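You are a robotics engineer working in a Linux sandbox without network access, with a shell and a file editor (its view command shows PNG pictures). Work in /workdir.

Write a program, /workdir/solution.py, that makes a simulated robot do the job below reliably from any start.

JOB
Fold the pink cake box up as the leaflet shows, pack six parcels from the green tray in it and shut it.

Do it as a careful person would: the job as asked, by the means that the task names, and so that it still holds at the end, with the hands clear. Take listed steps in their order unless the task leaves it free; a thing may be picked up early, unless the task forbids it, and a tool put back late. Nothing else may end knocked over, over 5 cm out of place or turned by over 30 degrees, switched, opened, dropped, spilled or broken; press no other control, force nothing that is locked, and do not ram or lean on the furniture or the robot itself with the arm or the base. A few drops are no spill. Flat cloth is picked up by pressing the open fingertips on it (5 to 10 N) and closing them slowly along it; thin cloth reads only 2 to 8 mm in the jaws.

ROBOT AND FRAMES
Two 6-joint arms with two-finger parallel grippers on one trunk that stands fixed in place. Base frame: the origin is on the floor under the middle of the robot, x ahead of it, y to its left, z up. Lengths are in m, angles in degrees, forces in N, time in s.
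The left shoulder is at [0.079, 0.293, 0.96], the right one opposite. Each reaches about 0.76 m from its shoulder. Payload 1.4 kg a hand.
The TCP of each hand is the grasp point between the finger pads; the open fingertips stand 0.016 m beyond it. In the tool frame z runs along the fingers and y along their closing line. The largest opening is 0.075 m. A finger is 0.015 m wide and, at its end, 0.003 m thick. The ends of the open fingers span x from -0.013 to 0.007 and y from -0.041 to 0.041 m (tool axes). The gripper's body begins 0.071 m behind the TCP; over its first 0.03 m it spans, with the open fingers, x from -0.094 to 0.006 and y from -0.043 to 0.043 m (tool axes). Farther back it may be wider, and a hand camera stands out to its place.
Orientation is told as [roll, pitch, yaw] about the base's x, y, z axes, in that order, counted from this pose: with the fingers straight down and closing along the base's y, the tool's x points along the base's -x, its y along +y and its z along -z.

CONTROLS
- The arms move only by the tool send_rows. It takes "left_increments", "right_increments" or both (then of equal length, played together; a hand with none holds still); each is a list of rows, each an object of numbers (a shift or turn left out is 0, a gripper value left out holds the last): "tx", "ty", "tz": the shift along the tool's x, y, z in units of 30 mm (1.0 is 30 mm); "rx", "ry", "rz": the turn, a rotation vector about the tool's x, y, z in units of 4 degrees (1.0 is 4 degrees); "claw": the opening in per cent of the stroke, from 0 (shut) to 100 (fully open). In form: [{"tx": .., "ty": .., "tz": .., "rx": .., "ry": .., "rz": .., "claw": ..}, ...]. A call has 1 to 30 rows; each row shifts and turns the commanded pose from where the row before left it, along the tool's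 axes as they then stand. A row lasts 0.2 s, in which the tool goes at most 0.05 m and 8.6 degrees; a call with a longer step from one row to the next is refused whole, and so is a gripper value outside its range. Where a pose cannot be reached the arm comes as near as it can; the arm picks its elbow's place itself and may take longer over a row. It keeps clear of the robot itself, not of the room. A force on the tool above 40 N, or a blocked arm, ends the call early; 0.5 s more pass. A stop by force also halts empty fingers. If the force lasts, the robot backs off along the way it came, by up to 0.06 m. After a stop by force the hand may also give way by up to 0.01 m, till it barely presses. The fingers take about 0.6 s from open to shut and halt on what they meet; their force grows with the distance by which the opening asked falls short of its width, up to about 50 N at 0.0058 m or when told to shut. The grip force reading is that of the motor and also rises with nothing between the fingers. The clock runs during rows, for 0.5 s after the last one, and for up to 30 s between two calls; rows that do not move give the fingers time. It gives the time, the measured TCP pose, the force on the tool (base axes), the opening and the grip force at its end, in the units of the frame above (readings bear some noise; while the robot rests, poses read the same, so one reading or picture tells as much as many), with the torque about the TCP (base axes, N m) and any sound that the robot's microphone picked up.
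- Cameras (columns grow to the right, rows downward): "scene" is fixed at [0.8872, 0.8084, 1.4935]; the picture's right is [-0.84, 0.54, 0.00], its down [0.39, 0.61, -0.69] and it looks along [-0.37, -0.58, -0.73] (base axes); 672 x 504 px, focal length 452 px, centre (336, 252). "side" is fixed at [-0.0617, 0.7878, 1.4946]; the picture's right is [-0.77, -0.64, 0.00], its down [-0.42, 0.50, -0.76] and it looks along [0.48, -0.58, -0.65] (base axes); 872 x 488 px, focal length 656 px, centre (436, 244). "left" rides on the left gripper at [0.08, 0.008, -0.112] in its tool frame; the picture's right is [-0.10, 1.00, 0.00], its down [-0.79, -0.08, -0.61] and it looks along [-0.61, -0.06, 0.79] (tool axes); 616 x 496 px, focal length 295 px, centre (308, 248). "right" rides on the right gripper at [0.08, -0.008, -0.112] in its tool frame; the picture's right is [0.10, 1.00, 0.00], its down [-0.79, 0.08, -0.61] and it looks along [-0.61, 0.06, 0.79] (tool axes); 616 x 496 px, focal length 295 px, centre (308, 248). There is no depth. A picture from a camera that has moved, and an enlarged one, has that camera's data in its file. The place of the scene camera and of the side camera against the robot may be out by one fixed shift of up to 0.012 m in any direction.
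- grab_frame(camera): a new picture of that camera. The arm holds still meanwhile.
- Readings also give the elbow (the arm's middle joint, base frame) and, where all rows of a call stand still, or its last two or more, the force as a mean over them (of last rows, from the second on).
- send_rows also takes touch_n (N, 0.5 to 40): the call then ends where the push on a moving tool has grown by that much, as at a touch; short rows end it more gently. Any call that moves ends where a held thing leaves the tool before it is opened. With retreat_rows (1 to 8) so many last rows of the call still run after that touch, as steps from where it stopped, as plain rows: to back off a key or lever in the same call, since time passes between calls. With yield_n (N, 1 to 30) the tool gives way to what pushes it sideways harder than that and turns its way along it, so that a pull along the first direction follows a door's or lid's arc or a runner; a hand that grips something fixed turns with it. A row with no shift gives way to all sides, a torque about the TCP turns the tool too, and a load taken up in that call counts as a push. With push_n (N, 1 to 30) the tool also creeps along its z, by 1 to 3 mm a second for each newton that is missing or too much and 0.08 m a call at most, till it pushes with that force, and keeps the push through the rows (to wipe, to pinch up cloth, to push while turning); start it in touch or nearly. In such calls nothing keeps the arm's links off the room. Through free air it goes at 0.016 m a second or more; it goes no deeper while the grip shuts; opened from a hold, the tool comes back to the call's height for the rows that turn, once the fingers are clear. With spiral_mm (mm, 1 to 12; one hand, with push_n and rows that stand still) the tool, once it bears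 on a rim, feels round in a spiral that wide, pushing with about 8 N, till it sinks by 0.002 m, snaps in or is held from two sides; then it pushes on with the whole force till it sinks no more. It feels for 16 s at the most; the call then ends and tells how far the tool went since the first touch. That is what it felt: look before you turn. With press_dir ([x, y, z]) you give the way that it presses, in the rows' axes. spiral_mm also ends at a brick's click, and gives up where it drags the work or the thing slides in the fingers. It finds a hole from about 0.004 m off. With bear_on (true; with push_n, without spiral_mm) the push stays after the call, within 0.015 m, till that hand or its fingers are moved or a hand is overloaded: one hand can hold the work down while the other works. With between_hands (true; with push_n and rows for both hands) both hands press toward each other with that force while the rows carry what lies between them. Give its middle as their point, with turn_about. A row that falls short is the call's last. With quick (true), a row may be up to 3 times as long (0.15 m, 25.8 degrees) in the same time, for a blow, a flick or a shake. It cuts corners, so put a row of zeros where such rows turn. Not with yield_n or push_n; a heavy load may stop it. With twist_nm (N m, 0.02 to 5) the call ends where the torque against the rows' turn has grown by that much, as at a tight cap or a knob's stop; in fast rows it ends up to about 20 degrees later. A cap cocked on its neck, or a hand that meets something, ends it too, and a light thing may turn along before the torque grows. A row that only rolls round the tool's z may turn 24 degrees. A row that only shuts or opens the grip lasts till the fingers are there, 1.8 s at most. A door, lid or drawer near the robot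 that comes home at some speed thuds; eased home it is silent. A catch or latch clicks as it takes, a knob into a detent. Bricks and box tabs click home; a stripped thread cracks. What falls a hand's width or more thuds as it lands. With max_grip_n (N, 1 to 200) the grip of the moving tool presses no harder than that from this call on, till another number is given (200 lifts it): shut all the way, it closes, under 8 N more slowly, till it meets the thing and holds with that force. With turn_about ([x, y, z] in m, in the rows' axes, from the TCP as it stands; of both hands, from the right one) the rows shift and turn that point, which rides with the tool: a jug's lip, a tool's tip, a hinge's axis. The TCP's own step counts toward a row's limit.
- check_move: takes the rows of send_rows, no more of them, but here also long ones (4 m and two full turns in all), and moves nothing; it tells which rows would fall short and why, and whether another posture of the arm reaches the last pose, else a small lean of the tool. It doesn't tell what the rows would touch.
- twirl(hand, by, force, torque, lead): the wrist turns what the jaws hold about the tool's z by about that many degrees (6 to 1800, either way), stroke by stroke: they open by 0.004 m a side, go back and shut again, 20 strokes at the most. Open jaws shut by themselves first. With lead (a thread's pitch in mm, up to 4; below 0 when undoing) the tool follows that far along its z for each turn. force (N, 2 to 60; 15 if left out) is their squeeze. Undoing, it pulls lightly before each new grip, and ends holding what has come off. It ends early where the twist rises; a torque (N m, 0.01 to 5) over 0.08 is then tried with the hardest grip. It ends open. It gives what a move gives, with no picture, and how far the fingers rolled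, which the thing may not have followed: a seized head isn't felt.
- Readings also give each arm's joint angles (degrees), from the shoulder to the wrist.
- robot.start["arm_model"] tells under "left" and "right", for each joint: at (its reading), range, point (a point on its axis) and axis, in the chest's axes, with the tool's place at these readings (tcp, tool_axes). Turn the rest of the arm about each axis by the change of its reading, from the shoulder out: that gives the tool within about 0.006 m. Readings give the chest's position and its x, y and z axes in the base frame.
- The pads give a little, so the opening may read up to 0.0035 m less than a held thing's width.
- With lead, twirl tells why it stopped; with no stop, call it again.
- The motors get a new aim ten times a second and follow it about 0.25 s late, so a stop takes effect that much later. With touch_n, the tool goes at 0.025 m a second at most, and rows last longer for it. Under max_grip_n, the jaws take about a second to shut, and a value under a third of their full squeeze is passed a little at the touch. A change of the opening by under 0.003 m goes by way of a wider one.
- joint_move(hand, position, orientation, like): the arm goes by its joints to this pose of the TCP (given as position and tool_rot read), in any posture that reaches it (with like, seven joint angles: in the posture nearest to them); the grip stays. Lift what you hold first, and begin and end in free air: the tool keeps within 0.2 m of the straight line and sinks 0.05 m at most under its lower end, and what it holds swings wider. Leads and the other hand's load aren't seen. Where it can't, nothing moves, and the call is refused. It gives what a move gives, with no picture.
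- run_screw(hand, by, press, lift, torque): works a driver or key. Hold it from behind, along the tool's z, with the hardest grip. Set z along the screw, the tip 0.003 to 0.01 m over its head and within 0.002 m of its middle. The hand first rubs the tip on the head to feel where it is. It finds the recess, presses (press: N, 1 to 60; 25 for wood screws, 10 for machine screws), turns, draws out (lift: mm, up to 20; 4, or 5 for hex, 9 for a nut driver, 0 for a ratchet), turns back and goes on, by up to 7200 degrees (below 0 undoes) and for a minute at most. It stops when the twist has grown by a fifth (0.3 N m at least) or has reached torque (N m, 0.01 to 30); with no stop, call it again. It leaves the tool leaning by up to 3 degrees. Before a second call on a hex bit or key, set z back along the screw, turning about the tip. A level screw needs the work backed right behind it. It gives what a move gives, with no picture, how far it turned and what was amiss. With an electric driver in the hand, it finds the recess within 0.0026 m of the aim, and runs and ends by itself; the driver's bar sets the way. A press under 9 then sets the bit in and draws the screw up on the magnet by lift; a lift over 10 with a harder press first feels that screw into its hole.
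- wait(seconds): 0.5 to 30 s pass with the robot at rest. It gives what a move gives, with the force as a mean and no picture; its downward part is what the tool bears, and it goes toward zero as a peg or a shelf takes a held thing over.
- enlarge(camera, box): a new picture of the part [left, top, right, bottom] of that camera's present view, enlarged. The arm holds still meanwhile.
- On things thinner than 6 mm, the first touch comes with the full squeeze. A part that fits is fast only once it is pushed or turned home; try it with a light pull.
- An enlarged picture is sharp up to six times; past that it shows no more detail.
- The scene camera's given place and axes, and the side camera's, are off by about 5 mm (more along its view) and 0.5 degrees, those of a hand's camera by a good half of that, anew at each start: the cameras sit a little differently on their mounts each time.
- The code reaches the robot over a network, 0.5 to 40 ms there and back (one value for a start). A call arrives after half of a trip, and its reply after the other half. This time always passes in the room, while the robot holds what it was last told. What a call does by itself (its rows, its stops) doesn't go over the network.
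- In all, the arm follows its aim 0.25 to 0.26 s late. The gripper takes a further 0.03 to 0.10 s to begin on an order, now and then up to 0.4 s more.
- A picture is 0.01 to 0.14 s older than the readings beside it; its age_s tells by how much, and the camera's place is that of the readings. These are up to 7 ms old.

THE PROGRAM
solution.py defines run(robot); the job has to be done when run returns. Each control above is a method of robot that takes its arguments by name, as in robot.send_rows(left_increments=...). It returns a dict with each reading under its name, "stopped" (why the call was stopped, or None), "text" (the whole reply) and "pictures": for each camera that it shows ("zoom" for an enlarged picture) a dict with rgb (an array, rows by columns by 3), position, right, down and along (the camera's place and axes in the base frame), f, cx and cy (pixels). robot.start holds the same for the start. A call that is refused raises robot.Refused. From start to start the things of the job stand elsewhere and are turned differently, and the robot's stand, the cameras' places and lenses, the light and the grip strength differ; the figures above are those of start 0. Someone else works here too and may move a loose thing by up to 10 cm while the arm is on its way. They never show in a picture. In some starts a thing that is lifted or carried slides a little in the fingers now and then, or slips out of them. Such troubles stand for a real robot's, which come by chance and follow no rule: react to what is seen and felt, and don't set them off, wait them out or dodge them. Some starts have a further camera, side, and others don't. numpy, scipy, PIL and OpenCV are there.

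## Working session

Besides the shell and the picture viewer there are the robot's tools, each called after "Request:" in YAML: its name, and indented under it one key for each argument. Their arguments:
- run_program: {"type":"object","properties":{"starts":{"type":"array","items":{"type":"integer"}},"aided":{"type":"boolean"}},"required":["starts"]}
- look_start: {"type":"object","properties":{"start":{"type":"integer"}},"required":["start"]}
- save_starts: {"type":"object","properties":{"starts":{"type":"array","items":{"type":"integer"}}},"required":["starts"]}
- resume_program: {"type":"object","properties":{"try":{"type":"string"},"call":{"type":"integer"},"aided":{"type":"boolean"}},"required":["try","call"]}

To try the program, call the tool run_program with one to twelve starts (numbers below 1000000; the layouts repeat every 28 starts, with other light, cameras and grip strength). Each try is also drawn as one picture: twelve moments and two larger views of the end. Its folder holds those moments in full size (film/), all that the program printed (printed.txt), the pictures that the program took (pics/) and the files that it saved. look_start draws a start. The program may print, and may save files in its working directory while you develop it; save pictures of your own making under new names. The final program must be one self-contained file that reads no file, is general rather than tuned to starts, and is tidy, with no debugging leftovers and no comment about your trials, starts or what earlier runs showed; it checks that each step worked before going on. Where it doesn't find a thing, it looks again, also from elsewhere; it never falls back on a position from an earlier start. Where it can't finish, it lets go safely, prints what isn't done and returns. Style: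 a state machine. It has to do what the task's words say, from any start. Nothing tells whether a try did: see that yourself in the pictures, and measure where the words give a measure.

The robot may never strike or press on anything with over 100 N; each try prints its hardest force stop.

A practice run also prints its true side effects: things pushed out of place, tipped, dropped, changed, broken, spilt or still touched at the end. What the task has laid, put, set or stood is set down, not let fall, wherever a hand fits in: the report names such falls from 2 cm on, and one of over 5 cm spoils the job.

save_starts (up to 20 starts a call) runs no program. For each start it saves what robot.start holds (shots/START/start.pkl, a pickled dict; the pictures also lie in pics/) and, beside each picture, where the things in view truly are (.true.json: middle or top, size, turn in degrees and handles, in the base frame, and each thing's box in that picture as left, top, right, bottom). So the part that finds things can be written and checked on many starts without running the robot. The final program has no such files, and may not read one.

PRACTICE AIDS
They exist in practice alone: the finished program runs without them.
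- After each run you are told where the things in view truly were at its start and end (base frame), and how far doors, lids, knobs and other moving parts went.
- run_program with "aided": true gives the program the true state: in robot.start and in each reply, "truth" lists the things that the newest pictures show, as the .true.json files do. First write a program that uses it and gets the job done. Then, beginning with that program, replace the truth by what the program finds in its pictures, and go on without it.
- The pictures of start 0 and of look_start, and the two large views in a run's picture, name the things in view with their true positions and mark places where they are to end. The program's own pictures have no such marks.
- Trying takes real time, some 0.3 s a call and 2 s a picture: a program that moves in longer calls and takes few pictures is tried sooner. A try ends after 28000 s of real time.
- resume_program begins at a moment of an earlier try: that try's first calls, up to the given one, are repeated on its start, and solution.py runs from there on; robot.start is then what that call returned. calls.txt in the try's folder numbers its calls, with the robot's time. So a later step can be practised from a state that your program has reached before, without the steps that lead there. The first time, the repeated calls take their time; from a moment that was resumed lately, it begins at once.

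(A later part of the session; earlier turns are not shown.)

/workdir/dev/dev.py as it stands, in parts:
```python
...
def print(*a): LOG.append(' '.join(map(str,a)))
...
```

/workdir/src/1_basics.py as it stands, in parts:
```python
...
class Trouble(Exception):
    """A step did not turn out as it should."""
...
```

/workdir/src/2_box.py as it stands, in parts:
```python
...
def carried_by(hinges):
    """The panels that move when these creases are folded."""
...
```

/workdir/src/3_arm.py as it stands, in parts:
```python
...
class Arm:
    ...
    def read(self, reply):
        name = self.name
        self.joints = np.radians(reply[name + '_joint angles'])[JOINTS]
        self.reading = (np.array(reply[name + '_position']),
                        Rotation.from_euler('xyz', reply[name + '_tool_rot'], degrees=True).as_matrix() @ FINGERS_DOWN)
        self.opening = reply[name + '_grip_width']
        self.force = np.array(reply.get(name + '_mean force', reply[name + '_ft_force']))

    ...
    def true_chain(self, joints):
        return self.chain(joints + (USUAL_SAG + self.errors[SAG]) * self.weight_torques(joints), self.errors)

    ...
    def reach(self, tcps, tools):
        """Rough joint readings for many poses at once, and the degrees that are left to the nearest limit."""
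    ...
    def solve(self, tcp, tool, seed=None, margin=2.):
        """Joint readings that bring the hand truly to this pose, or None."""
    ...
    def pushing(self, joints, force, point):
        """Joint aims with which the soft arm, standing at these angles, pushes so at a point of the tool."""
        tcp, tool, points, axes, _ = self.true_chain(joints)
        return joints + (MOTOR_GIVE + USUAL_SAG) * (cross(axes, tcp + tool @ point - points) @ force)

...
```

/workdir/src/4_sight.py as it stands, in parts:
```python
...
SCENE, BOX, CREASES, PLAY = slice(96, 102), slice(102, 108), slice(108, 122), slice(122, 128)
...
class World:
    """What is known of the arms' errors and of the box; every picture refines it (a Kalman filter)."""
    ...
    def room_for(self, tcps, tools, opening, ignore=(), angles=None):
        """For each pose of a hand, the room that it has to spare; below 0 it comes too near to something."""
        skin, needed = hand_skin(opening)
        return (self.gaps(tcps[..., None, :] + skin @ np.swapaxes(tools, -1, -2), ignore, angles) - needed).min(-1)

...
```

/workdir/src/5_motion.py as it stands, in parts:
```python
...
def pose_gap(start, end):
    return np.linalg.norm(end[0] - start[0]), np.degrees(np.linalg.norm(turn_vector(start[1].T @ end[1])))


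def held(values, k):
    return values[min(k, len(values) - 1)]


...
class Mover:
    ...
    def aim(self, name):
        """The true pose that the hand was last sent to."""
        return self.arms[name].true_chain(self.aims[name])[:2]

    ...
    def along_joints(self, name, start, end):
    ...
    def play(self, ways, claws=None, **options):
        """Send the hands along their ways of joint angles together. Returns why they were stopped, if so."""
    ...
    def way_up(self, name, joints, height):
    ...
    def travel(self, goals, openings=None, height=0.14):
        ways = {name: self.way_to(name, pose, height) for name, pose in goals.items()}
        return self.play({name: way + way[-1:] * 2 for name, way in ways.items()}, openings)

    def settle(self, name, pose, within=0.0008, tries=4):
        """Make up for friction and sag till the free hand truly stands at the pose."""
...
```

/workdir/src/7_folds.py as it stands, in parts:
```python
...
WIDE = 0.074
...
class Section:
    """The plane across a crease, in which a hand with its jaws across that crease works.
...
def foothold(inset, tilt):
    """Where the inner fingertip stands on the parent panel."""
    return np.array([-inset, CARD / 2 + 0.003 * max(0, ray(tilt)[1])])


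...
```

```bash
cd /workdir && for f in src/4* src/5*; do echo "=== $f"; cat $f; done
```

```text
=== src/4_sight.py


# ---------------------------------------------------------------- seeing
HINGES = [name for name in PANELS if name != 'floor']
# The state that the pictures keep up to date: errors of both arms and of the scene camera, the box's
# turn and place, the angles of its creases, and the play in the arm at the latest picture.
ERRORS = {'left': slice(0, 48), 'right': slice(48, 96)}
SCENE, BOX, CREASES, PLAY = slice(96, 102), slice(102, 108), slice(108, 122), slice(122, 128)
STATES = 128


def sample(image, pixels):
    pixels = (np.atleast_3d(pixels) if pixels.ndim > 2 else pixels[None]).astype(np.float32) - 0.5
    return cv2.remap(image, pixels[..., 0], pixels[..., 1], cv2.INTER_LINEAR, borderMode=cv2.BORDER_REPLICATE)


class View:
    """A picture, and where its camera stood."""

    def __init__(self, world, camera, picture):
        self.world, self.arm = world, world.arms.get(camera)
        self.rgb, self.f = picture['rgb'], picture['f']
        self.centre = np.array([picture['cx'], picture['cy']])
        self.given = (np.array(picture['position']),
                      nearest_rotation(np.column_stack([picture[k] for k in ('right', 'down', 'along')])))
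        self.log = np.log(self.rgb.astype(np.float32) + 25)
        self.pinkness = np.clip(self.log[..., 2] - self.log[..., 1], -0.3, 0.08)
        self.locate()
        self.hidden = self.behind_robot()

    def locate(self):
        """Update the camera's true pose, and how it turns and shifts with the state."""
        state, slopes = self.world.state, np.zeros((6, STATES))
        if self.arm is None:
            self.axes, self.place = turn(state[SCENE][:3]) @ self.given[1], self.given[0] + state[SCENE][3:]
            slopes[:, SCENE] = np.eye(6)
        else:
            arm, first = self.arm, ERRORS[self.arm.name].start
            place, axes = arm.corrected(*self.given)
            tcp, tool, points, joint_axes, links = arm.true_chain(arm.joints)
            mount, play = arm.errors[MOUNT], state[PLAY]
            place, axes = place + tool @ mount[3:], turn(tool @ mount[:3]) @ axes
            self.place = tcp + turn(play[:3]) @ (place - tcp) + play[3:]
            self.axes = turn(play[:3]) @ axes
            for i, torque in enumerate(arm.weight_torques(arm.joints)):
                k = first + 6 * i
                slopes[:3, k:k + 3] = slopes[3:, k + 3:k + 6] = links[i]
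                slopes[3:, k:k + 3] = cross(links[i].T, place - points[i]).T
                slopes[:, first + SAG.start + i] = torque * np.r_[joint_axes[i], cross(joint_axes[i], place - points[i])]
            k = first + MOUNT.start
            slopes[:3, k:k + 3] = slopes[3:, k + 3:k + 6] = tool
            slopes[:, PLAY] = np.eye(6)
            slopes[3:, PLAY.start:PLAY.start + 3] = cross(np.eye(3), place - tcp).T
        self.slopes = slopes

    def depth(self, points):
        return (points - self.place) @ self.axes[:, 2]

    def project(self, points):
        seen = (points - self.place) @ self.axes
        return self.centre + self.f * seen[..., :2] / np.maximum(seen[..., 2:], 0.004)

    def on_level(self, pixels, height):
        """Where the rays of these pixels meet a level plane."""
        rays = np.concatenate([(pixels - self.centre) / self.f, np.ones_like(pixels[..., :1])], -1) @ self.axes.T
        return self.place + rays * (height - self.place[2]) / np.minimum(rays[..., 2:], -1e-3)

    def pixel_slopes(self, points, normals):
        """Pixels that the points move along the normals for each metre in the room."""
        seen = (points - self.place) @ self.axes
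        slope = np.column_stack([normals, -(normals * seen[:, :2]).sum(1) / seen[:, 2]]) * self.f / seen[:, 2:]
        return slope @ self.axes.T

    def behind_robot(self):
        mask = np.zeros(self.rgb.shape[:2], np.uint8)
        for arm in self.world.arms.values():
            for body in arm.bodies()[:4 if arm is self.arm else None]:
                if (self.depth(body) > 0.02).all() or arm is self.arm:
                    corners = np.clip(self.project(body), -5000, 5000).astype(np.int32)
                    cv2.fillConvexPoly(mask, cv2.convexHull(corners), 1)
        return cv2.dilate(mask, np.ones((13, 13))) > 0

    def shows(self, points):
        """Which of the points lie in the picture and not behind the robot."""
        pixels, (height, width) = self.project(points), self.hidden.shape
        shown = (self.depth(points) > 0.03) & (pixels > 3).all(1) & (pixels < [width - 3, height - 3]).all(1)
        shown[shown] = ~self.hidden[pixels[shown, 1].astype(int), pixels[shown, 0].astype(int)]
        return shown


class World:
    """What is known of the arms' errors and of the box; every picture refines it (a Kalman filter)."""

    def __init__(self, start):
        self.state, self.cover = np.zeros(STATES), np.zeros((STATES, STATES))
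        self.arms = {name: Arm(name, start, self.state[part]) for name, part in ERRORS.items()}
        for name, part in ERRORS.items():
            self.cover[part, part] = self.arms[name].error_spread()
        self.doubt(SCENE, [np.radians(0.6)] * 3 + [0.01] * 3)
        self.doubt(BOX, [1e-3] * 3 + [1e-4] * 3)
        self.doubt(CREASES, [0.3] * len(HINGES))
        self.state[BOX.stop - 1] = TABLE + CARD / 2
        self.blocks = {}

    def doubt(self, part, spread):
        self.cover[part, part] += np.diag(np.square(spread))

    def box_may_move(self, distance, degrees):
        self.doubt(BOX, [0, 0, np.radians(degrees), distance, distance, 0])

    def expect(self, hinge, angle, spread):
        k = CREASES.start + HINGES.index(hinge)
        self.state[k], self.cover[k], self.cover[:, k] = angle, 0, 0
        self.cover[k, k] = spread ** 2

    @property
    def angles(self):
        return dict(zip(HINGES, self.state[CREASES]))

    @property
    def box_axes(self):
        tilt_x, tilt_y, yaw = self.state[BOX][:3]
        return turn([tilt_x, tilt_y, 0]) @ turn([0, 0, yaw])

    @property
    def box_place(self):
        return self.state[BOX][3:].copy()

    def in_room(self, points):
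        return self.box_place + np.asarray(points) @ self.box_axes.T

    def in_box(self, points):
        return (np.asarray(points) - self.box_place) @ self.box_axes

    def frames(self, angles=None):
        axes, place = self.box_axes, self.box_place
        return {name: (axes @ fold, place + axes @ shift)
                for name, (fold, shift) in panel_frames(angles or self.angles).items()}

    def gaps(self, points, ignore=(), angles=None):
        """How far the points are from the table and the things on it."""
        gaps = points[..., 2] - TABLE - CARD
        for name, (fold, shift) in self.frames(angles).items():
            outline = PANELS[name][3]
            if name not in ignore and (outline @ fold[2, :2]).max() + shift[2] > TABLE + 0.006:
                low, high = np.r_[outline.min(0), -CARD / 2], np.r_[outline.max(0), CARD / 2]
                gaps = np.minimum(gaps, gap_to_block((points - shift) @ fold, low, high))
        for place, axes, half in self.blocks.values():
            gaps = np.minimum(gaps, gap_to_block((points - place) @ axes, -half, half))
        return gaps

    def room_for(self, tcps, tools, opening, ignore=(), angles=None):
        """For each pose of a hand, the room that it has to spare; below 0 it comes too near to something."""
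        skin, needed = hand_skin(opening)
        return (self.gaps(tcps[..., None, :] + skin @ np.swapaxes(tools, -1, -2), ignore, angles) - needed).min(-1)

    def edges(self, view, frames, which=slice(None)):
        """Edge points on the card's face toward the camera: place, pixel, pixel normal, and whether seen."""
        owner = EDGE_OWNER[which]
        folds, shifts = (np.array(v)[owner] for v in zip(*frames.values()))
        points = np.einsum('nij,nj->ni', folds, EDGE_PLACE[which]) + shifts
        outward, face = np.einsum('nij,nj->ni', folds, EDGE_NORMAL[which]), folds[:, :, 2]
        rays = view.place - points
        facing = (rays * face).sum(1) / np.linalg.norm(rays, axis=1)
        points = points + face * np.sign(facing)[:, None] * CARD / 2
        pixels = view.project(points)
        along = view.project(points + 1e-4 * cross(face, outward)) - pixels
        normals = along[:, ::-1] * [1, -1] / (np.linalg.norm(along, axis=1, keepdims=True) + 1e-12)
        normals *= np.sign((normals * (view.project(points + 1e-4 * outward) - pixels)).sum(1))[:, None]
        seen = view.shows(points) & (np.abs(facing) > 0.1)
        for index, (name, (fold, shift)) in enumerate(frames.items()):
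            eye, ends = (view.place - shift) @ fold, (points - shift) @ fold
            through = seen & (owner != index) & (ends[:, 2] * eye[2] < 0)
            share = ends[through, 2:] / (ends[through, 2:] - eye[2])
            seen[through] = ~inside(PANELS[name][3], ends[through] + share * (eye - ends[through]))
        return points, pixels, normals, seen

    def edge_slopes(self, view, frames, points, normals, owner):
        """How far the edge points move along their pixel normals with each part of the state."""
        pull = view.pixel_slopes(points, normals)
        slopes = -np.hstack([cross(points - view.place, pull), pull]) @ view.slopes
        slopes[:, BOX] = np.hstack([cross(points - self.box_place, pull), pull])
        for index, name in enumerate(PANELS):
            mine = owner == index
            while PANELS[name][0] and mine.any():
                (fold, shift), (parent, hinge, out, _) = frames[name], PANELS[name]
                motion = cross(fold @ cross(out, UP), points[mine] - fold @ hinge - shift)
                slopes[mine, CREASES.start + HINGES.index(name)] = np.radians((motion * pull[mine]).sum(1))
                name = parent
        return slopes

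    def fresh_play(self):
        self.state[PLAY], self.cover[PLAY], self.cover[:, PLAY] = 0, 0, 0
        self.doubt(PLAY, [np.radians(0.12)] * 3 + [0.0004] * 3)

    def fit_box(self, view, reaches=(12, 12, 8, 8, 5, 5, 3, 3, 3)):
        """Lay the model's edges on those in the picture. Returns the share found and the number looked for."""
        self.fresh_play()
        before, known = self.state.copy(), np.linalg.inv(self.cover)
        pinkness = cv2.GaussianBlur(view.pinkness, (0, 0), 2)
        blue = cv2.GaussianBlur(view.log[..., 2], (0, 0), 0.7)
        for reach in reaches:
            view.locate()
            frames = self.frames()
            points, pixels, normals, seen = self.edges(view, frames)
            if seen.sum() < 20:
                self.state[:] = before
                return 0., 0
            image, clear = (pinkness, 0.02) if reach > 6 else (blue, 0.05)
            offsets, strengths = find_steps(image, pixels[seen], normals[seen], reach)
            slopes = self.edge_slopes(view, frames, points[seen], normals[seen], EDGE_OWNER[seen])
            trust, step = np.clip(strengths / clear, 0, 1), np.zeros(STATES)
            for _ in range(5):
                misses = offsets - slopes @ step
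                weights = trust / (1 + (4 * misses / reach) ** 2) ** 2 / (reach / 2.5) ** 2
                information = known + slopes.T @ (slopes * weights[:, None])
                step = np.linalg.solve(information, slopes.T @ (weights * offsets) - known @ (self.state - before))
            self.state += step
        self.cover = np.linalg.inv(information)
        self.cover = (self.cover + self.cover.T) / 2
        view.locate()
        return np.mean((np.abs(misses) < 1.2) & (trust > 0.5)), seen.sum()

    def search_box(self, view, distance, degrees, loose):
        """Try places and turns of the box, then angles of the loose creases, for the best match with the picture."""
        cardness = cv2.GaussianBlur(view.pinkness / 0.15 + view.log[..., 2] / 0.6, (0, 0), 1.3)

        def match(pixels, normals):
            contrast = sample(cardness, pixels - 3 * normals) - sample(cardness, pixels + 3 * normals)
            return (np.clip(contrast, -0.3, 1) - 0.25).sum(-1)

        moved = np.isin(EDGE_OWNER, [list(PANELS).index(name) for name in carried_by(loose)])
        points, _, normals, seen = self.edges(view, self.frames(), ~moved)
        if distance and seen.sum() > 20:
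            points, normals = (v[seen][::1 + seen.sum() // 150] for v in (points, normals))
            steps, middle, best = np.arange(-distance, distance + 1e-4, 0.002), points.mean(0), (-np.inf,)
            shifts = np.stack(np.meshgrid(steps, steps, [0.]), -1).reshape(-1, 3)
            for yaw in np.arange(-degrees, degrees + 0.1):
                turned = middle + (points - middle) @ about(UP, yaw).T
                scores = (match(view.project(turned + shifts[:, None]), normals)
                          - 5 * np.linalg.norm(shifts, axis=1) / distance - 5 * abs(yaw) / degrees)
                if scores.max() > best[0]:
                    best = scores.max(), shifts[scores.argmax()], yaw
            self.state[BOX][3:] = middle + about(UP, best[2]) @ (self.box_place - middle) + best[1]
            self.state[BOX][2] += np.radians(best[2])
            self.box_may_move(0.004, 1.5)
        for hinge, (least, most) in loose.items():
            mine = np.isin(EDGE_OWNER, [list(PANELS).index(name) for name in carried_by([hinge])])

            def score(angle):
                _, pixels, normals, seen = self.edges(view, self.frames({**self.angles, hinge: angle}), mine)
                return match(pixels[seen], normals[seen])[0] if seen.any() else -5.

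            self.expect(hinge, max(np.arange(least, most + 0.1, 2), key=score), 4)

    def aim_roughly(self, view, degrees):
        """Turn a camera of uncertain aim till the card's outline falls on pink."""
        pinkness = cv2.GaussianBlur(view.pinkness, (0, 0), 2.5)
        _, pixels, normals, seen = self.edges(view, self.frames())
        rays = np.column_stack([(pixels[seen] - view.centre) / view.f, np.ones(seen.sum())])
        steps = np.radians(np.arange(-degrees, degrees + 0.1))

        def score(change):
            turned = rays @ turn(change)
            moved = view.centre + view.f * turned[:, :2] / turned[:, 2:]
            return (sample(pinkness, moved - 4 * normals[seen]) - sample(pinkness, moved + 4 * normals[seen])).sum()

        if seen.sum() > 20:
            best = max(((a, b, c) for a in steps for b in steps for c in np.radians([-3, 0, 3])), key=score)
            self.measure(view.slopes[:3], view.axes @ best, np.radians(1.5))
            view.locate()

    def measure(self, slopes, misses, spread):
        gain = self.cover @ slopes.T @ np.linalg.inv(slopes @ self.cover @ slopes.T + spread ** 2 * np.eye(len(misses)))
        self.state += gain @ misses
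        self.cover = self.cover - gain @ slopes @ self.cover

    def fit_fingertips(self, view):
        """Find the open fingertips in a hand's own picture: they tell how its camera is mounted."""
        arm, found = view.arm, 0
        grey = cv2.GaussianBlur(view.log.mean(2), (0, 0), 0.8)
        for side in (1, -1):
            self.fresh_play()
            view.locate()
            tcp, tool = arm.pose
            corners = (mm((5, 7.2, -10), (5, 2.7, 15), (5, 2, 16), (5, 0.4, 16), (4, 0, 16), (-6, 0, 16), (-18, 0, 3))
                       + [0, arm.opening / 2, 0]) * [1, side, 1]
            pixels = view.project(tcp + corners @ tool.T)
            line = np.vstack([np.linspace(a, b, n + 2)[1:-1] for a, b, n in zip(pixels, pixels[1:], (10, 2, 4, 2, 6, 4))])
            normals = np.vstack([[unit([(b - a)[1], (a - b)[0]])] * n
                                 for a, b, n in zip(pixels, pixels[1:], (10, 2, 4, 2, 6, 4))]) * -side
            shift = np.zeros(2)
            for reach, pitch in ((24, 1), (1.5, 0.125)):
                shifts = shift + np.stack(np.meshgrid(*[np.arange(-reach, reach + 0.01, pitch)] * 2), -1).reshape(-1, 2)
                moved = line + shifts[:, None]
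                contrast = sample(grey, moved + normals) - sample(grey, moved - normals)
                score = np.minimum(contrast, 0.25 if pitch == 1 else 9).mean(1)
                shift = shifts[score.argmax()]
            if np.percentile(contrast[score.argmax()], 15) > 0.15:
                apex = np.repeat([tcp + tool @ corners[2]], 2, 0)
                pull = view.pixel_slopes(apex, np.eye(2))
                slopes, k = np.zeros((2, STATES)), ERRORS[arm.name].start + MOUNT.start
                slopes[:, k:k + 6] = -np.hstack([cross(apex - view.place, pull) @ tool, pull @ tool])
                self.measure(slopes, shift, 0.5)
                found += 1
        view.locate()
        return found


def gap_to_block(points, low, high):
    beyond = np.maximum(low - points, points - high)
    return np.linalg.norm(np.maximum(beyond, 0), axis=-1) + np.minimum(beyond.max(-1), 0)


def find_steps(image, pixels, normals, reach):
    """Along each normal, how far off the image falls most steeply, and by how much."""
    steps = np.arange(-reach, reach + 0.1, 0.5)
    profile = sample(image, pixels[:, None] + steps[:, None] * normals[:, None])
    falls, steps = profile[:, :-2] - profile[:, 2:], steps[1:-1]
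    best = np.clip((falls * np.exp(-0.5 * (steps / reach) ** 2)).argmax(1), 1, len(steps) - 2)
    left, middle, right = (falls[np.arange(len(best)), best + k] for k in (-1, 0, 1))
    between = np.clip(0.5 * (left - right) / np.minimum(left - 2 * middle + right, -1e-9), -1, 1)
    return steps[best] + 0.5 * between, middle


def table_grid(pitch):
    """Points of a map of the table, rows along x and columns along y."""
    x, y = np.meshgrid(np.arange(0.0, 0.96, pitch), np.arange(-0.7, 0.85, pitch), indexing='ij')
    return np.stack([x, y, np.full_like(x, TABLE + CARD)], -1)


def find_blank(views, pitch=0.005):
    """Place, turn and quality of the flat blank's best match in a map of what is pink."""
    grid = table_grid(pitch)
    votes = np.zeros(grid.shape[:2], np.float32)
    for view in views:
        red, green, blue = np.moveaxis(sample(view.log, view.project(grid)), -1, 0)
        pink = np.minimum((blue - green + 0.08) / 0.1, (red - green - 0.05) / 0.1)
        pink = np.where(green > np.log(262), (blue - green + 0.05) / 0.05, pink)
        votes += np.clip(pink, -1, 1) * view.shows(grid.reshape(-1, 3)).reshape(votes.shape)
    votes, half, best = np.clip(votes, -1, 1), int(0.37 / pitch), (-np.inf,)
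    padded = np.pad(votes, half)
    for yaw in range(0, 360, 3):
        shape = np.zeros((2 * half + 1,) * 2, np.uint8)
        for *_, outline in PANELS.values():
            corners = outline @ about(UP, yaw)[:2, :2].T / pitch + half
            cv2.fillPoly(shape, [np.round(corners[:, ::-1] * 16).astype(np.int32)], 1, shift=4)
        stencil = 2 * shape.astype(np.float32) - cv2.dilate(shape, np.ones((9, 9)))
        scores = cv2.matchTemplate(padded, stencil, cv2.TM_CCORR) / np.abs(stencil).sum()
        if scores.max() > best[0]:
            best = scores.max(), grid[np.unravel_index(scores.argmax(), scores.shape)], yaw
    return best[1], (best[2] + 180) % 360 - 180, best[0]
=== src/5_motion.py


# ---------------------------------------------------------------- moving
def between(start, end, share):
    (p0, r0), (p1, r1) = start, end
    return p0 + share * (p1 - p0), r0 @ turn(share * turn_vector(r0.T @ r1))


def pose_gap(start, end):
    return np.linalg.norm(end[0] - start[0]), np.degrees(np.linalg.norm(turn_vector(start[1].T @ end[1])))


def held(values, k):
    return values[min(k, len(values) - 1)]


def raised(pose, height):
    return pose[0] + height * UP, pose[1]


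class Mover:
    """Takes true poses of the hands and turns them into rows."""

    def __init__(self, robot, world):
        self.robot, self.world, self.arms = robot, world, world.arms
        self.aims = {name: arm.joints.copy() for name, arm in self.arms.items()}
        self.trims = {name: np.zeros(3) for name in self.arms}
        self.reply = robot.start

    def call(self, control, **arguments):
        reply = getattr(self.robot, control)(**arguments)
        if 'left_position' in reply:
            self.reply = reply
            for arm in self.arms.values():
                arm.read(reply)
        return reply

    def rest(self, seconds=0.5):
        self.call('wait', seconds=seconds)

    def view(self, camera):
        return View(self.world, camera, self.call('grab_frame', camera=camera)['pictures'][camera])

    def aim(self, name):
        """The true pose that the hand was last sent to."""
        return self.arms[name].true_chain(self.aims[name])[:2]

    def resume_from_reading(self, name):
        arm = self.arms[name]
        arm.command, self.aims[name], self.trims[name] = arm.reading, arm.joints.copy(), np.zeros(3)

    def along_lines(self, name, poses, speed=0.1, seed=None):
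        """Joint angles for each row of a way along straight lines through the poses."""
        arm, joints = self.arms[name], self.aims[name] if seed is None else seed
        way, start = [], arm.true_chain(joints)[:2]
        for end in poses:
            distance, degrees = pose_gap(start, end)
            count = max(1, int(np.ceil(max(distance / (0.2 * speed), degrees / min(7., 100 * speed)) - 0.05)))
            for share in np.arange(1, count + 1) / count:
                last, joints = joints, arm.solve(*between(start, end, share), joints)
                if joints is None or np.abs(joints - last).max() > 0.6:
                    raise Trouble(f'the {name} hand cannot reach {np.round(end[0], 3)}')
                way.append(joints)
            start = end
        return way

    def along_joints(self, name, start, end):
        chain, way = self.arms[name].chain, [start]
        for share in np.linspace(0, 1, 121)[1:]:
            joints = start + share * (end - start)
            distance, degrees = pose_gap(chain(way[-1])[:2], chain(joints)[:2])
            if distance > 0.036 or degrees > 6 or share == 1:
                way.append(joints)
        return way[1:]

    def rows_to(self, name, joints, claw):
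        """The row that takes the commanded pose to these joint angles."""
        arm, self.aims[name] = self.arms[name], joints
        (p0, r0), (p1, r1) = arm.command, arm.chain(joints)[:2]
        distance, degrees = pose_gap((p0, r0), (p1 + self.trims[name], r1))
        p1, r1 = arm.command = between((p0, r0), (p1 + self.trims[name], r1), 1 / max(1, distance / 0.049, degrees / 8.5))
        values = np.r_[(p1 - p0) @ r0 / 0.03, np.degrees(turn_vector(r0.T @ r1)) / 4]
        row = dict(zip(('tx', 'ty', 'tz', 'rx', 'ry', 'rz'), map(float, values)))
        if claw is not None:
            row['claw'] = float(np.clip(100 * claw / STROKE, 0, 100))
        return row

    def play(self, ways, claws=None, **options):
        """Send the hands along their ways of joint angles together. Returns why they were stopped, if so."""
        length = max(map(len, ways.values()))
        claws = {name: np.atleast_1d(claw) for name, claw in (claws or {}).items()}
        for first in range(0, length, 30):
            rows = {name + '_increments': [self.rows_to(name, held(way, k), held(claws.get(name, [None]), k))
                                           for k in range(first, min(first + 30, length))] for name, way in ways.items()}
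            reply = self.call('send_rows', **rows, **options)
            stopped = reply['stopped'] or ('out of reach' if 'out of reach' in reply['text'] else None)
            for name in ways:
                distance, degrees = pose_gap(self.arms[name].command, self.arms[name].reading)
                if stopped or distance > 0.09 or degrees > 28:
                    self.resume_from_reading(name)
                    stopped = stopped or 'the arm did not follow'
            if stopped:
                return stopped
        return None

    def line(self, name, poses, speed=0.1, opening=None, **options):
        claws = None if opening is None else {name: opening}
        return self.play({name: self.along_lines(name, poses, speed)}, claws, **options)

    def grip(self, name, opening, **options):
        return self.play({name: [self.aims[name]]}, {name: opening}, **options)

    def way_to(self, name, pose, height=0.14):
        """Up, over by the joints, and down to the pose."""
        arm, start = self.arms[name], self.aim(name)
        goal = arm.solve(*pose)
        if goal is None:
            raise Trouble(f'the {name} hand cannot reach {np.round(pose[0], 3)}')
        up, down = self.way_up(name, self.aims[name], height), self.way_up(name, goal, height)
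        return up[1:] + self.along_joints(name, up[-1], down[-1]) + down[-2::-1]

    def way_up(self, name, joints, height):
        arm, way = self.arms[name], [joints]
        tcp, tool = arm.true_chain(joints)[:2]
        rise = TABLE + height - tcp[2]
        for lift in np.linspace(0, rise, int(np.ceil(max(rise, 0) / 0.025)) + 1)[1:]:
            higher = arm.solve(tcp + lift * UP, tool, way[-1])
            way.append(way[-1] + [0, -0.06, 0, 0, 0, 0] if higher is None else higher)
        return way

    def travel(self, goals, openings=None, height=0.14):
        ways = {name: self.way_to(name, pose, height) for name, pose in goals.items()}
        return self.play({name: way + way[-1:] * 2 for name, way in ways.items()}, openings)

    def settle(self, name, pose, within=0.0008, tries=4):
        """Make up for friction and sag till the free hand truly stands at the pose."""
        arm = self.arms[name]
        for _ in range(tries):
            miss = pose[0] - arm.pose[0]
            if np.linalg.norm(miss) < within:
                break
            self.trims[name] = self.trims[name] + 0.8 * np.clip(self.aim(name)[0] - arm.pose[0], -0.01, 0.01)
            self.line(name, [pose, pose])
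        return np.linalg.norm(pose[0] - arm.pose[0])
```

```bash
cd /workdir && for f in src/7* dev/dev.py dev/common.py dev/e9.py dev/lib.py dev/tr.py b build.py p; do echo "=== $f"; cat $f; done; grep -n "def calibrate" -A28 runs/027_start18/solution.py; cat /tmp/t.py
```

```text
=== src/7_folds.py


# ---------------------------------------------------------------- folding a flap with one hand
WIDE = 0.074
# For each flap that lies flat at first: its length, and the stretch of its hinge that has a straight edge.
FLAPS = {'near': (0.04905, -0.068, 0.068), 'far': (0.04905, -0.068, 0.068),
         'near wing': (0.041, 0.199, 0.263), 'far wing': (0.041, -0.263, -0.199),
         'tuck': (0.04, -0.06, 0.06), 'rim': (0.0523, -0.02, 0.02)}


def ray(degrees):
    return np.array([np.cos(np.radians(degrees)), np.sin(np.radians(degrees))])


def fold_for(rest):
    """How far a crease must be folded, and held, to spring back to this angle."""
    return (rest + 6.2) / 0.648


class Section:
    """The plane across a crease, in which a hand with its jaws across that crease works.

    Points are (outward, up) from the hinge; with a tilt above 0 the fingers point outward. The hand may also be
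    pitched along the hinge, and flipped. Its inner finger is the one on the parent panel's side.
    """

    def __init__(self, world, hinge, hand, offset, pitch, flip):
        parent, point, out, _ = PANELS[hinge]
        fold, shift = world.frames()[parent]
        self.hinge, self.hand, self.offset, self.pitch, self.flip = hinge, hand, offset, pitch, flip
        self.out = unit((fold @ out) * [1, 1, 0])
        self.along = cross(self.out, UP)
        self.origin = fold @ point + shift + offset * self.along
        self.origin[2] = TABLE + CARD / 2
        self.upright = about(self.out, pitch) @ np.column_stack([-flip * self.along, flip * self.out, -UP])
        self.corner = 0. if pitch == 0 else 0.005 if self.upright[2, 0] < 0 else -0.006

    def inner_tip(self, opening):
        return np.array([self.corner, -self.flip * opening / 2, FINGERTIP])

    def pose(self, point, tilt, opening):
        """The pose that puts the inner fingertip at this point."""
        tool = about(self.along, tilt) @ self.upright
        return self.origin + point[0] * self.out + point[1] * UP - tool @ self.inner_tip(opening), tool

    def press(self, force, opening, outer_share=0.):
        return -force * UP, self.inner_tip((opening + CARD) * (1 - 2 * outer_share))


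def foothold(inset, tilt):
    """Where the inner fingertip stands on the parent panel."""
    return np.array([-inset, CARD / 2 + 0.003 * max(0, ray(tilt)[1])])


def nip_span(length, angle, tilt, inset):
    """The opening at which the outer finger bears on the flap, and how far up that finger the flap's edge lies."""
    foot, outside = foothold(inset, tilt), ray(angle - 90)
    edge = length * ray(angle) + CARD / 2 * outside - foot
    opening = edge @ ray(tilt) if angle < 90 + tilt else (CARD / 2 - foot @ outside) / (ray(tilt) @ outside)
    return opening, edge @ ray(tilt + 90)


def nip_path(length, start, goal, inset, most_tilt):
    """Flap angle, tilt and opening, row by row.

    While the flap is low, its edge cannot slide on the outer finger, so the hand tilts about the inner fingertip
    and carries it. Once the flap is steep to the finger, shutting the jaws folds it on.
    """
    depth = max(nip_span(length, start, 0, inset)[1], 0)
    path, tilt = [], 0.
    for angle in np.linspace(start, goal, int((goal - start) / 4) + 2):
        tilts = np.arange(tilt, most_tilt + 0.1, 0.25)
        depths = np.array([nip_span(length, angle, t, inset)[1] for t in tilts])
        carrying, deep = tilts[depths <= depth], tilts[depths >= 0.013]
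        if angle - tilt > 58 and len(deep):
            tilt = min(max(tilt, angle - 62), deep[-1], tilt + 5)
        elif len(carrying):
            tilt = carrying[0]
        elif angle - tilt < 54:
            break
        if angle > 90 + tilt and inset * ray(tilt)[1] < 0.023:
            break
        path.append((angle, tilt, nip_span(length, angle, tilt, inset)[0]))
    return path


def plan_nip(world, hinge, start, goal):
    """The section and path by which the flap can be folded farthest."""
    length, first, last = FLAPS[hinge]
    inset = min(0.05, WIDE - 0.005 - length * ray(start)[0])
    tilts, options = np.arange(-4, 57, 5), []
    paths = {tilt: nip_path(length, start, goal, inset, tilt) for tilt in tilts[5:]}
    for offset, pitch, flip in product(np.linspace(first, last, 5), (0, 12, -12, 24, -24), (1, -1)):
        section = Section(world, hinge, 'left', offset, pitch, flip)
        tcps, tools = map(np.array, zip(*(section.pose(foothold(inset, t), t, WIDE - t / 3000) for t in tilts)))
        joints, slack = world.arms['left'].reach(tcps, tools)
        free = (slack > 5) & (np.abs(joints - joints[0]).max(1) < 2.5)
        if free[:6].all():
            free &= world.room_for(tcps, tools, 0.065, carried_by([hinge])) > 0
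            for k in range(5, int(np.cumprod(free).sum())):
                worth = (paths[tilts[k]][-1][0] - 0.25 * abs(pitch) - 0.3 * tilts[k] + 0.4 * min(slack[:k + 1].min(), 20)
                         - 60 * abs(offset - (first + last) / 2))
                options.append((worth, section, paths[tilts[k]]))
    if not options:
        raise Trouble(f'the {hinge} flap is out of reach')
    return (*max(options, key=lambda option: option[0])[1:], inset)


def nip(mover, section, path, inset, hold):
    """Pin the parent panel with one fingertip, and fold the flap with the other."""
    hand, arm, length = section.hand, mover.arms[section.hand], FLAPS[section.hinge][0]
    start, _, span = path[0]
    lean, share = (-3., 0.2) if start < 4 else (0., 0.)

    def over(height, opening=WIDE):
        return section.pose(foothold(inset, 0) + [0, height], lean, opening)

    edge = length * ray(start)[1]
    mover.travel(hand, over(edge + 0.012), WIDE)
    mover.settle(hand, over(edge + 0.008), 0.001)
    descent = [over(height) for height in np.linspace(edge + 0.008, 0.003, int(edge / 0.012) + 2)[1:]]
    mover.follow(hand, descent + [over(0)] * 3, None,
                 [section.press(force, WIDE, share) for force in [0] * (len(descent) + 1) + [5]])
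    force = 21 - np.clip(arm.force[2] - 5, -6, 9)
    trace(mover, section, 'touch')
    shut = span - 0.005
    mover.follow(hand, [over(0, span - 0.002)] * 6, [shut],
                 [section.press(force - less, span, share) for less in (12, 12, 12, 7, 3, 0)])
    trace(mover, section, 'shut %.0f' % force)
    claws, claw = [], shut - 0.004
    for angle, _, opening in path:
        wanted = opening - np.interp(angle, [80, 115], [0.009, 0.003])
        claws.append(claw := wanted if wanted < claw - 0.0032 else claw)
    poses = [section.pose(foothold(inset, tilt), tilt, opening - 0.002) for _, tilt, opening in path]
    pushes = [section.press(force, opening) for *_, opening in path]
    low = sum(angle < 90 for angle, *_ in path)
    if low:
        mover.follow(hand, [over(0, span - 0.002)] * 2 + poses[:low], claws[:1] * 2 + claws[:low],
                     [section.press(force, span, share)] * 2 + pushes[:low], max_grip_n=11)
        trace(mover, section, '%.0f' % path[low - 1][0])
    if poses[low:]:
        mover.follow(hand, poses[low:], claws[low:], pushes[low:], max_grip_n=200)
        trace(mover, section, '%.0f/%.0f' % (path[-1][0], claws[-1] * 1e3))
    mover.rest(hold)
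    trace(mover, section, 'held')
    _, tilt, opening = path[-1]
    openings = np.linspace(opening, WIDE, int((WIDE - opening) / 0.012) + 2)[1:]
    tilts = np.linspace(tilt, 8, int(tilt / 7) + 3)
    mover.follow(hand, [section.pose(foothold(inset, tilt), tilt, o) for o in openings]
                 + [section.pose(foothold(inset, t) + [0, 0.002 * max(0, k - 2)], t, WIDE) for k, t in enumerate(tilts)]
                 + [section.pose([-inset, height], 8, WIDE) for height in (0.03, 0.05, 0.07, 0.07, 0.07)],
                 openings, [section.press(force * part, o) for part, o in [(0.8, o) for o in openings]
                            + [(0.5, WIDE), (0.2, WIDE), (0, WIDE)]], max_grip_n=200)
=== dev/dev.py

# ======== dev only
import pickle, base64, zlib
np.set_printoptions(suppress=True,linewidth=200,precision=2)
LOG=[]
def print(*a): LOG.append(' '.join(map(str,a)))
def save(n,im): cv2.imwrite(n,im[...,::-1])
class Spy:
    def __init__(s,robot,n=0): s._r=robot; s.n=n; s.start=robot.start; s.Refused=robot.Refused; s.log=[]; s.truth=None
    def __getattr__(s,k):
        f=getattr(s._r,k)
        def g(**a):
            r=f(**a); s.n+=1
            s.log.append((s.n,k,{x:y for x,y in a.items()},{x:y for x,y in r.items() if x not in('pictures',)}))
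            if r.get('truth'): s.truth=r['truth']
            if r.get('stopped'): print('  STOP',s.n,r['stopped'][:90])
            for l in r['text'].split('\n'):
                if not l.startswith(('stop','left_','right_','chest','time','taken','stops')) and 'joints allow' not in l and 'times; it' not in l: print('  >',s.n,l[:200])
            return r
        return g
def tang(spy):
    return ' '.join('%s=%.1f'%(''.join(w[0] for w in t['name'].split()[3:]),t['now']) for t in spy.truth or [] if 'now' in t and abs(t['now'])>0.5)+' | '+str([(t['centre'],t['yaw'],t['tilt']) for t in spy.truth or [] if t['name']=='pink cake box'])
SHOTS=[]
def snap(m,tag,at=(0,0,0.03),half=0.2,hand=None):
    w=m.world; c=SCENECAM[0]; d=w.in_room(at)-c['position']; z=d@c['along']
    u,v=c['cx']+c['f']*(d@c['right'])/z,c['cy']+c['f']*(d@c['down'])/z; r=c['f']*half/z
    im=m.robot.enlarge(camera='scene',box=[float(x) for x in(u-r,v-.75*r,u+r,v+.75*r)])['pictures']['zoom']['rgb'].copy()
    cv2.putText(im,f'{m.robot.n} {tag}',(5,25),0,0.8,(255,255,0),2); SHOTS.append(im)
    print(m.robot.n,tag,tang(m.robot))
    if hand: SHOTS.append(m.robot.grab_frame(camera=hand)['pictures'][hand]['rgb'])
def show(m,h,tag=''):
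    w=m.world; a=w.arms[h]; p,R=a.pose; c,C=m.aim(h)
    print('  ',m.robot.n,h[0],tag,'tip',(w.in_box(p+R@[0,0,.016])*1e3+[0,0,1.5]).round(1),'err',((p-c)@w.box_axes*1e3).round(1),np.degrees(turn_vector(R@C.T)@w.box_axes).round(1),'F',(a.force@w.box_axes).round(1),'w',a.opening,m.reply[h+'_finger_force'])
def tips(m,h,tag=''):
    w=m.world; a=w.arms[h]; p,R=a.pose
    print('  ',m.robot.n,h[0],tag,*[(w.in_box(p+R@[0,s*a.opening/2,.016])*1e3+[0,0,1.5]).round(1) for s in(1,-1)],'F',(a.force@w.box_axes).round(1),'w',a.opening,m.reply[h+'_finger_force'])
def grid(ims,n=3,size=(480,360)):
    ims=[cv2.resize(i,size,interpolation=cv2.INTER_AREA) for i in ims]; ims+= [ims[0]*0]*(-len(ims)%n)
    return np.vstack([np.hstack(ims[i:i+n]) for i in range(0,len(ims),n)])
SCENECAM=[]; CHECKS={}
def checkpoint(m,tag,extra=None):
    w=m.world
    CHECKS[tag]=pickle.dumps(dict(n=m.robot.n,start={k:v for k,v in START[0].items() if k not in('pictures','truth')},cam=SCENECAM[0],state=w.state,cover=w.cover,blocks=w.blocks,aims=m.aims,trims=m.trims,cmd={h:a.command for h,a in w.arms.items()},reply={k:v for k,v in m.reply.items() if k not in('pictures','truth')},extra=extra))
    print('CHECK',tag,m.robot.n)
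START=[]
def begin(robot):
    if RESUME:
        d=pickle.loads(zlib.decompress(base64.b64decode(RESUME))); spy=Spy(robot,d['n']); START.append(d['start']); SCENECAM.append(d['cam'])
        w=World(d['start']); w.state[:]=d['state']; w.cover=d['cover']; w.blocks=d.get('blocks',{}); m=Mover(spy,w); m.aims=d['aims']; m.trims=d['trims']; m.reply=d['reply']
        for h,a in w.arms.items(): a.read(d['reply']); a.command=d['cmd'][h]
        return m,d['extra']
    spy=Spy(robot); START.append(robot.start); SCENECAM.append({k:v for k,v in robot.start['pictures']['scene'].items() if k!='rgb'})
    return Mover(spy,World(robot.start)),None
def finish(m):
    for k in range(0,len(SHOTS),9): save(f'shots{k//9}.png',grid(SHOTS[k:k+9]))
    pickle.dump(CHECKS,open('checks.pkl','wb')); pickle.dump(m.robot.log,open('log.pkl','wb'))
    open('log.txt','w').write('\n'.join(LOG)+'\n')
def run(robot):
    m,extra=begin(robot)
    try: experiment(m,extra)
    except Exception:
        import traceback; print('\n'.join(l[:150] for l in traceback.format_exc().split('\n')[-9:] if '^^' not in l))
    finally: finish(m)
=== dev/common.py

SHORT={'near':'left side','far':'right side','near wing':'left lid wing','far wing':'right lid wing','rim':'wall top','inner':'inner wall','front':'front wall','back':'back wall','near front ear':'left front ear','far front ear':'right front ear','near back ear':'left back ear','far back ear':'right back ear','lid':'box lid','tuck':'tuck'}
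def now(m,part):
    r=[t['now'] for t in m.robot.truth or [] if t['name'].endswith(SHORT.get(part,part))]
    return r[0] if r else None
def boxtruth(m): return [(t['centre'][:2],t['yaw']) for t in m.robot.truth or [] if t['name']=='pink cake box']
def trace(m,c,tag=''):
    h=c.hand; a=m.arms[h]; p,R=a.pose
    T=[(p+R@c.inner_tip(k*a.opening)-c.origin)*1e3 for k in(1,-1)]
    print('  ',m.robot.n,h[0],tag,'A',*[np.array([t@c.out,t[2]]).round(1) for t in T],'t %.0f'%np.degrees(np.arctan2(R[:,2]@c.out,-R[2,2])),'F',np.array([a.force@c.out,a.force[2]]).round(),'w',a.opening,m.reply[h+'_finger_force'],'=',now(m,c.hinge))
def hp(w,tip,heading,lean=(0,0),at=(0,0)):
    """tip: mm box frame (z over table); lean: fingers point toward +x,+y by degrees; at: tool x,y of ref point (mm)"""
    R=about(UP,np.degrees(w.state[BOX][2]))@turn(np.radians([lean[1],-lean[0],0]))@about(UP,heading)@FINGERS_DOWN
    p=w.in_room(mm(tip[0],tip[1],0)); p[2]=TABLE+tip[2]/1000
    return p-R@mm(at[0],at[1],16),R
def park(m,h):
    s=1 if h=='left' else -1
    m.travel(h,(np.array([0.28,s*0.42,0.93]),about(UP,s*25)@FINGERS_DOWN))
def look(m,h,loose={},d=0.02):
    w=m.world; v=m.view(h); w.search_box(v,d,4,loose); f=w.fit_box(v,(8,5,5,3,3,3))
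    print(m.robot.n,'fit %.2f %d'%f,(w.box_place[:2]*1e3).round(1),'%.1f'%np.degrees(w.state[BOX][2]),boxtruth(m),{k:(round(float(w.angles[k]),1),now(m,k)) for k in loose})
    return f
def drag(m,h,dx,dy,at=(0,0)):
    w=m.world; p=hp(w,(*at,3),0,(0,0)); m.travel(h,raised(p,.01),0.); push=[(-UP*6,mm(0,0,16))]
    m.follow(h,[p]*3,None,push); d=np.array([dx,dy,0]); n=int(np.linalg.norm(d)/.008)+1
    m.follow(h,[(p[0]+d*k/n,p[1]) for k in range(1,n+1)],None,[(-UP*6+3*unit(d),mm(0,0,16))]); got=m.arms[h].pose[0]-p[0]
    m.follow(h,[m.arms[h].pose]*2+[raised(m.arms[h].pose,z) for z in(.01,.04,.08,.1,.1,.1)]); w.state[BOX][3:5]+=got[:2]; print('dragged',got*1e3); look(m,h,d=.03)
def fold(m,hinge,rest,tries=5):
    w=m.world
    for k in range(tries):
        a=w.angles[hinge]
        if a>rest-4: return True
        t0=time.time(); c,path,inset=plan_nip(w,hinge,max(a,0),fold_for(rest)); print('nip',hinge,'s %.0f p %d f %d'%(c.offset*1e3,c.pitch,c.flip),'inset %.0f'%(inset*1e3),np.round(path[-1],3),'%.1fs'%(time.time()-t0))
        nip(m,c,path,inset,8 if path[-1][0]>110 else 3); look(m,'left',{hinge:(max(a-6,0),0.65*path[-1][0]+10)})
import time
=== dev/e9.py
def experiment(m,extra):
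    w=m.world
    w.blocks['tray']=(np.array([.399,-.268,.72]),about(UP,86),mm(100,130,25))
    drag(m,'left',-.04,.06)
    fold(m,'near',93); checkpoint(m,'near'); snap(m,'near')
    fold(m,'far',93); checkpoint(m,'far'); snap(m,'far')
=== dev/lib.py
import glob,pickle,sys,time
for _f in sorted(glob.glob('/workdir/src/*.py')): exec(compile(open(_f).read(),_f,'exec'))
np.set_printoptions(suppress=True,linewidth=200,precision=2)
def save(n,im): cv2.imwrite(n,im[...,::-1])
def overlay(w,v):
    im=v.rgb.copy(); _,px,_,seen=w.edges(v,w.frames())
    for u in px[seen]: cv2.circle(im,(int(u[0]),int(u[1])),1,(0,0,255),-1)
    cs,_=cv2.findContours(v.hidden.astype('u1'),cv2.RETR_LIST,cv2.CHAIN_APPROX_SIMPLE); cv2.drawContours(im,cs,-1,(0,255,0),1)
    return im
def grid(ims,n=3,size=None):
    size=size or ims[0].shape[1::-1]
    ims=[cv2.resize(i,size,interpolation=cv2.INTER_AREA) for i in ims]; ims+= [ims[0]*0]*(-len(ims)%n)
    return np.vstack([np.hstack(ims[i:i+n]) for i in range(0,len(ims),n)])
=== dev/tr.py
import pickle,sys,glob
d=sorted(glob.glob('/workdir/runs/'+(sys.argv[1] if len(sys.argv)>1 else '')+'*'))[-1]
for n,k,a,r in pickle.load(open(d+'/log.pkl','rb')):
    T=r.get('truth') or []
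    b=[t for t in T if t['name']=='pink cake box']
    print(n,k[:4],r.get('time'),len(a.get('left_increments',a.get('right_increments',[]))),b and (b[0]['centre'],b[0]['yaw'],b[0]['tilt']),' '.join('%s=%.1f'%(''.join(w[0] for w in t['name'].split()[3:]),t['now']) for t in T if 'now' in t and abs(t['now'])>.5),r.get('left_position'))
=== b
#!/bin/bash
cd /workdir; cat dev/common.py dev/$1.py > dev/x.py; ./build.py dev/x.py $2 $3
=== build.py
#!/usr/bin/env python3
"""build.py [experiment.py [run_dir checkpoint]]"""
import sys,glob,pickle,base64,zlib
s=''.join(open(f).read() for f in sorted(glob.glob('/workdir/src/*.py')))
if len(sys.argv)>1:
    res=''
    if len(sys.argv)>2:
        b=pickle.load(open(f'/workdir/runs/{sys.argv[2]}/checks.pkl','rb'))[sys.argv[3]]; res=base64.b64encode(zlib.compress(b)).decode(); print('resume call',pickle.loads(b)['n'])
    s+=open('/workdir/dev/dev.py').read()+open(sys.argv[1]).read()+f'\nRESUME="{res}"\n'
compile(s,'s','exec'); open('/workdir/solution.py','w').write(s)
=== p
#!/bin/bash
d=$(ls -d /workdir/runs/* | tail -1); [ -n "$1" ] && d=$(ls -d /workdir/runs/$1* | tail -1); echo $d; cat $d/log.txt | cut -c1-${W:-200}; rm -f /workdir/pics/shots*; cp $d/shots*.png /workdir/pics/ 2>/dev/null
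774:def calibrate(m):
775-    w=m.world; st=m.robot.start
776-    v=View(w,'scene',st['pictures']['scene'])
777-    p,y,s=find_blank([v]+[View(w,h,st['pictures'][h]) for h in('left','right')])
778-    w.state[BOX][2:5]=[np.radians(y),*p[:2]]; w.box_may_move(0.015,4); print(w.fit_box(v))
779-    for h,o,L in (('right','left',[((-40,-110,130),60,(10,15)),((-20,-80,90),100,(20,25)),((-60,-100,70),0,(10,0)),((-20,-40,70),50,(25,25))]),
780-                  ('left','right',[((-40,60,130),-60,(10,0)),((-80,0,80),0,(-10,0)),((-100,20,70),-90,(25,0)),((-20,150,90),50,(0,0)),((-100,20,70),-90,(0,0))])):
781-        park(m,o); n=0
782-        for tip,hd,lean in L:
783-            try: m.travel({h:hp(w,tip,hd,lean)},{h:STROKE},height=0.08)
784-            except Trouble as e: print(e); continue
785-            m.rest(); v=m.view(h)
786-            if n<2: w.fit_fingertips(v); w.aim_roughly(v,7-4*n)
787-            p0=w.in_box(w.arms[h].pose[0]); f=w.fit_box(v); n+=1
788-            print(h,'%.2f %d'%f,(w.in_box(w.arms[h].pose[0])-p0)*1e3)
789-
790-def now(m,part):
791-    r=[t['now'] for t in m.robot.truth if t['name'].endswith(part)]
792-    return r[0] if r else None
793-class Crease:
794-    """u outward, z over the hinge axis, s along (mm). tilt>0: fingers point outward"""
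795-    def __init__(c,w,name,s=0,pitch=0,flip=1):
796-        parent,hinge,out,_=PANELS[name]; fold,shift=w.frames()[parent]
797-        c.w=w; c.out,c.up=fold@out,fold[:,2]; c.along=cross(c.out,c.up); c.o=fold@hinge+shift+c.along*s/1e3; c.flip=flip
798-        y=c.out*flip; z=-c.up
799-        c.R0=about(c.along,0)@about(c.out,pitch)@np.column_stack([cross(y,z),y,z])
800-        c.tipx=0 if abs(pitch)<1 else (5 if c.R0[:,0]@c.up<0 else -6)
801-    def pose(c,u,z,tilt,y=0):
802-        R=about(c.along,tilt)@c.R0
exec(open('/workdir/dev/lib.py').read())
st=pickle.load(open(f'/workdir/shots/18/start.pkl','rb')); w=World(st); w.state[BOX][2:5]=[.09,.39,.17]
for h in FLAPS:
  for a in(0,25,42,65):
    t=time.time(); c,path,inset=plan_nip(w,h,a,153); print(h,a,c.offset,c.pitch,c.flip,round(inset,3),np.round(path[-1],3),len(path),round(time.time()-t,1))
```

```bash
cd /workdir && mv src/5_motion.py src/6_motion.py && python3 - <<'E'
s=open('src/6_motion.py').read()
a=s.index("    def way_to(self"); b=s.index("    def way_up(self")
s=s[:a]+'''    def way_through(self, name, poses, pushes=None):
        """A row for each pose; a push is a force and the point of the tool that is to give it."""
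        arm, joints, way = self.arms[name], self.aims[name], []
        for k, pose in enumerate(poses):
            joints = arm.solve(*pose, joints)
            if joints is None:
                raise Trouble(f'the {name} hand cannot reach {np.round(pose[0], 3)}')
            way.append(arm.pushing(joints, *held(pushes, k)) if pushes else joints)
        return way

    def follow(self, name, poses, openings=None, pushes=None, **options):
        claws = None if openings is None else {name: openings}
        return self.play({name: self.way_through(name, poses, pushes)}, claws, **options)

    def way_to(self, name, pose, opening):
        """Up, over by the joints, and down to the pose; no higher than it needs to be."""
        arm, goal = self.arms[name], self.arms[name].solve(*pose)
        if goal is None:
            raise Trouble(f'the {name} hand cannot reach {np.round(pose[0], 3)}')
        margin = min(0.02, 0.003 + 0.15 * pose_gap(self.aim(name), pose)[0] + 0.02 * np.abs(goal - self.aims[name]).max())
        for height in (0, 0.08, 0.12, 0.17, 0.23, 0.3):
            up, down = self.way_up(name, self.aims[name], height), self.way_up(name, goal, height)
            over = self.along_joints(name, up[-1], down[-1])
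            tcps, tools = map(np.array, zip(*(arm.true_chain(joints)[:2] for joints in [up[-1]] + over)))
            if self.world.room_for(tcps, tools, max(opening, arm.opening)).min() > margin:
                break
        return up[1:] + over + down[-2::-1]

'''+s[b:]
a=s.index("    def travel(self"); b=s.index("    def settle(self")
s=s[:a]+'''    def travel(self, name, pose, opening=None):
        way = self.way_to(name, pose, self.arms[name].opening if opening is None else opening)
        return self.play({name: way + way[-1:]}, None if opening is None else {name: opening}, max_grip_n=200)

'''+s[b:]
open('src/6_motion.py','w').write(s)
E
cat > /tmp/t2.py <<'E'
exec(open('/workdir/dev/lib.py').read())
st=pickle.load(open(f'/workdir/shots/18/start.pkl','rb')); w=World(st); w.state[BOX][2:5]=[.09,.39,.17]
tilts=np.arange(-4,57,5)
for flip in(1,-1):
  for pitch in (0,24,-24):
    section=Section(w,'near','left',0,pitch,flip)
    tcps, tools = map(np.array, zip(*(section.pose(foothold(.02, t), t, WIDE - t / 3000) for t in tilts)))
    j,sl=w.arms['left'].reach(tcps,tools); print(flip,pitch,np.linalg.det(tools[0]),sl.round(),(w.room_for(tcps,tools,.065,carried_by(['near']))*1e3).round(1))
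E
python3 /tmp/t2.py
```

```text
1 0 0.9999999999999998 [-3. -1.  1.  3.  5.  7.  9. 10. 12. 14. 11.  5. -2.] [-4.1  1.1  1.4  1.5  1.5  1.4  1.1  0.7  0.1 -0.5 -1.3 -2.1 -3. ]
1 24 1.0 [-1.  4.  9. 14. 16. 17. 18. 18. 19. 20. 21. 16. 10.] [ -4.5   0.7   1.    1.1   1.1   1.    0.7   0.3  -0.2  -1.6  -4.9  -8.3 -11.8]
1 -24 1.0 [-20. -16. -13. -10.  -7.  -4.  -1.   1.   4.   4.  -2.  -8. -15.] [-4.5  0.7  1.   1.1  1.1  1.   0.7  0.3 -0.2 -0.8 -1.6 -2.4 -3.2]
-1 0 0.9999999999999998 [21. 25. 30. 34. 40. 41. 35. 28. 21. 14.  7. -1. -9.] [-4.1  1.1  1.4  1.5  1.5  1.4  1.1  0.7  0.1 -0.5 -1.3 -2.1 -3. ]
-1 24 1.0 [ 4.  9. 15. 20. 26. 32. 38. 40. 33. 25. 18. 10.  2.] [-4.5  0.7  1.   1.1  1.1  1.   0.7  0.3 -0.2 -0.8 -1.6 -2.4 -3.2]
-1 -24 1.0 [ 42.  44.  39.  35.  29.  24.  19.  13.   7.   1.  -5. -12. -20.] [ -4.5   0.7   1.    1.1   1.1   1.    0.7   0.3  -0.2  -1.6  -4.9  -8.3 -11.8]
```

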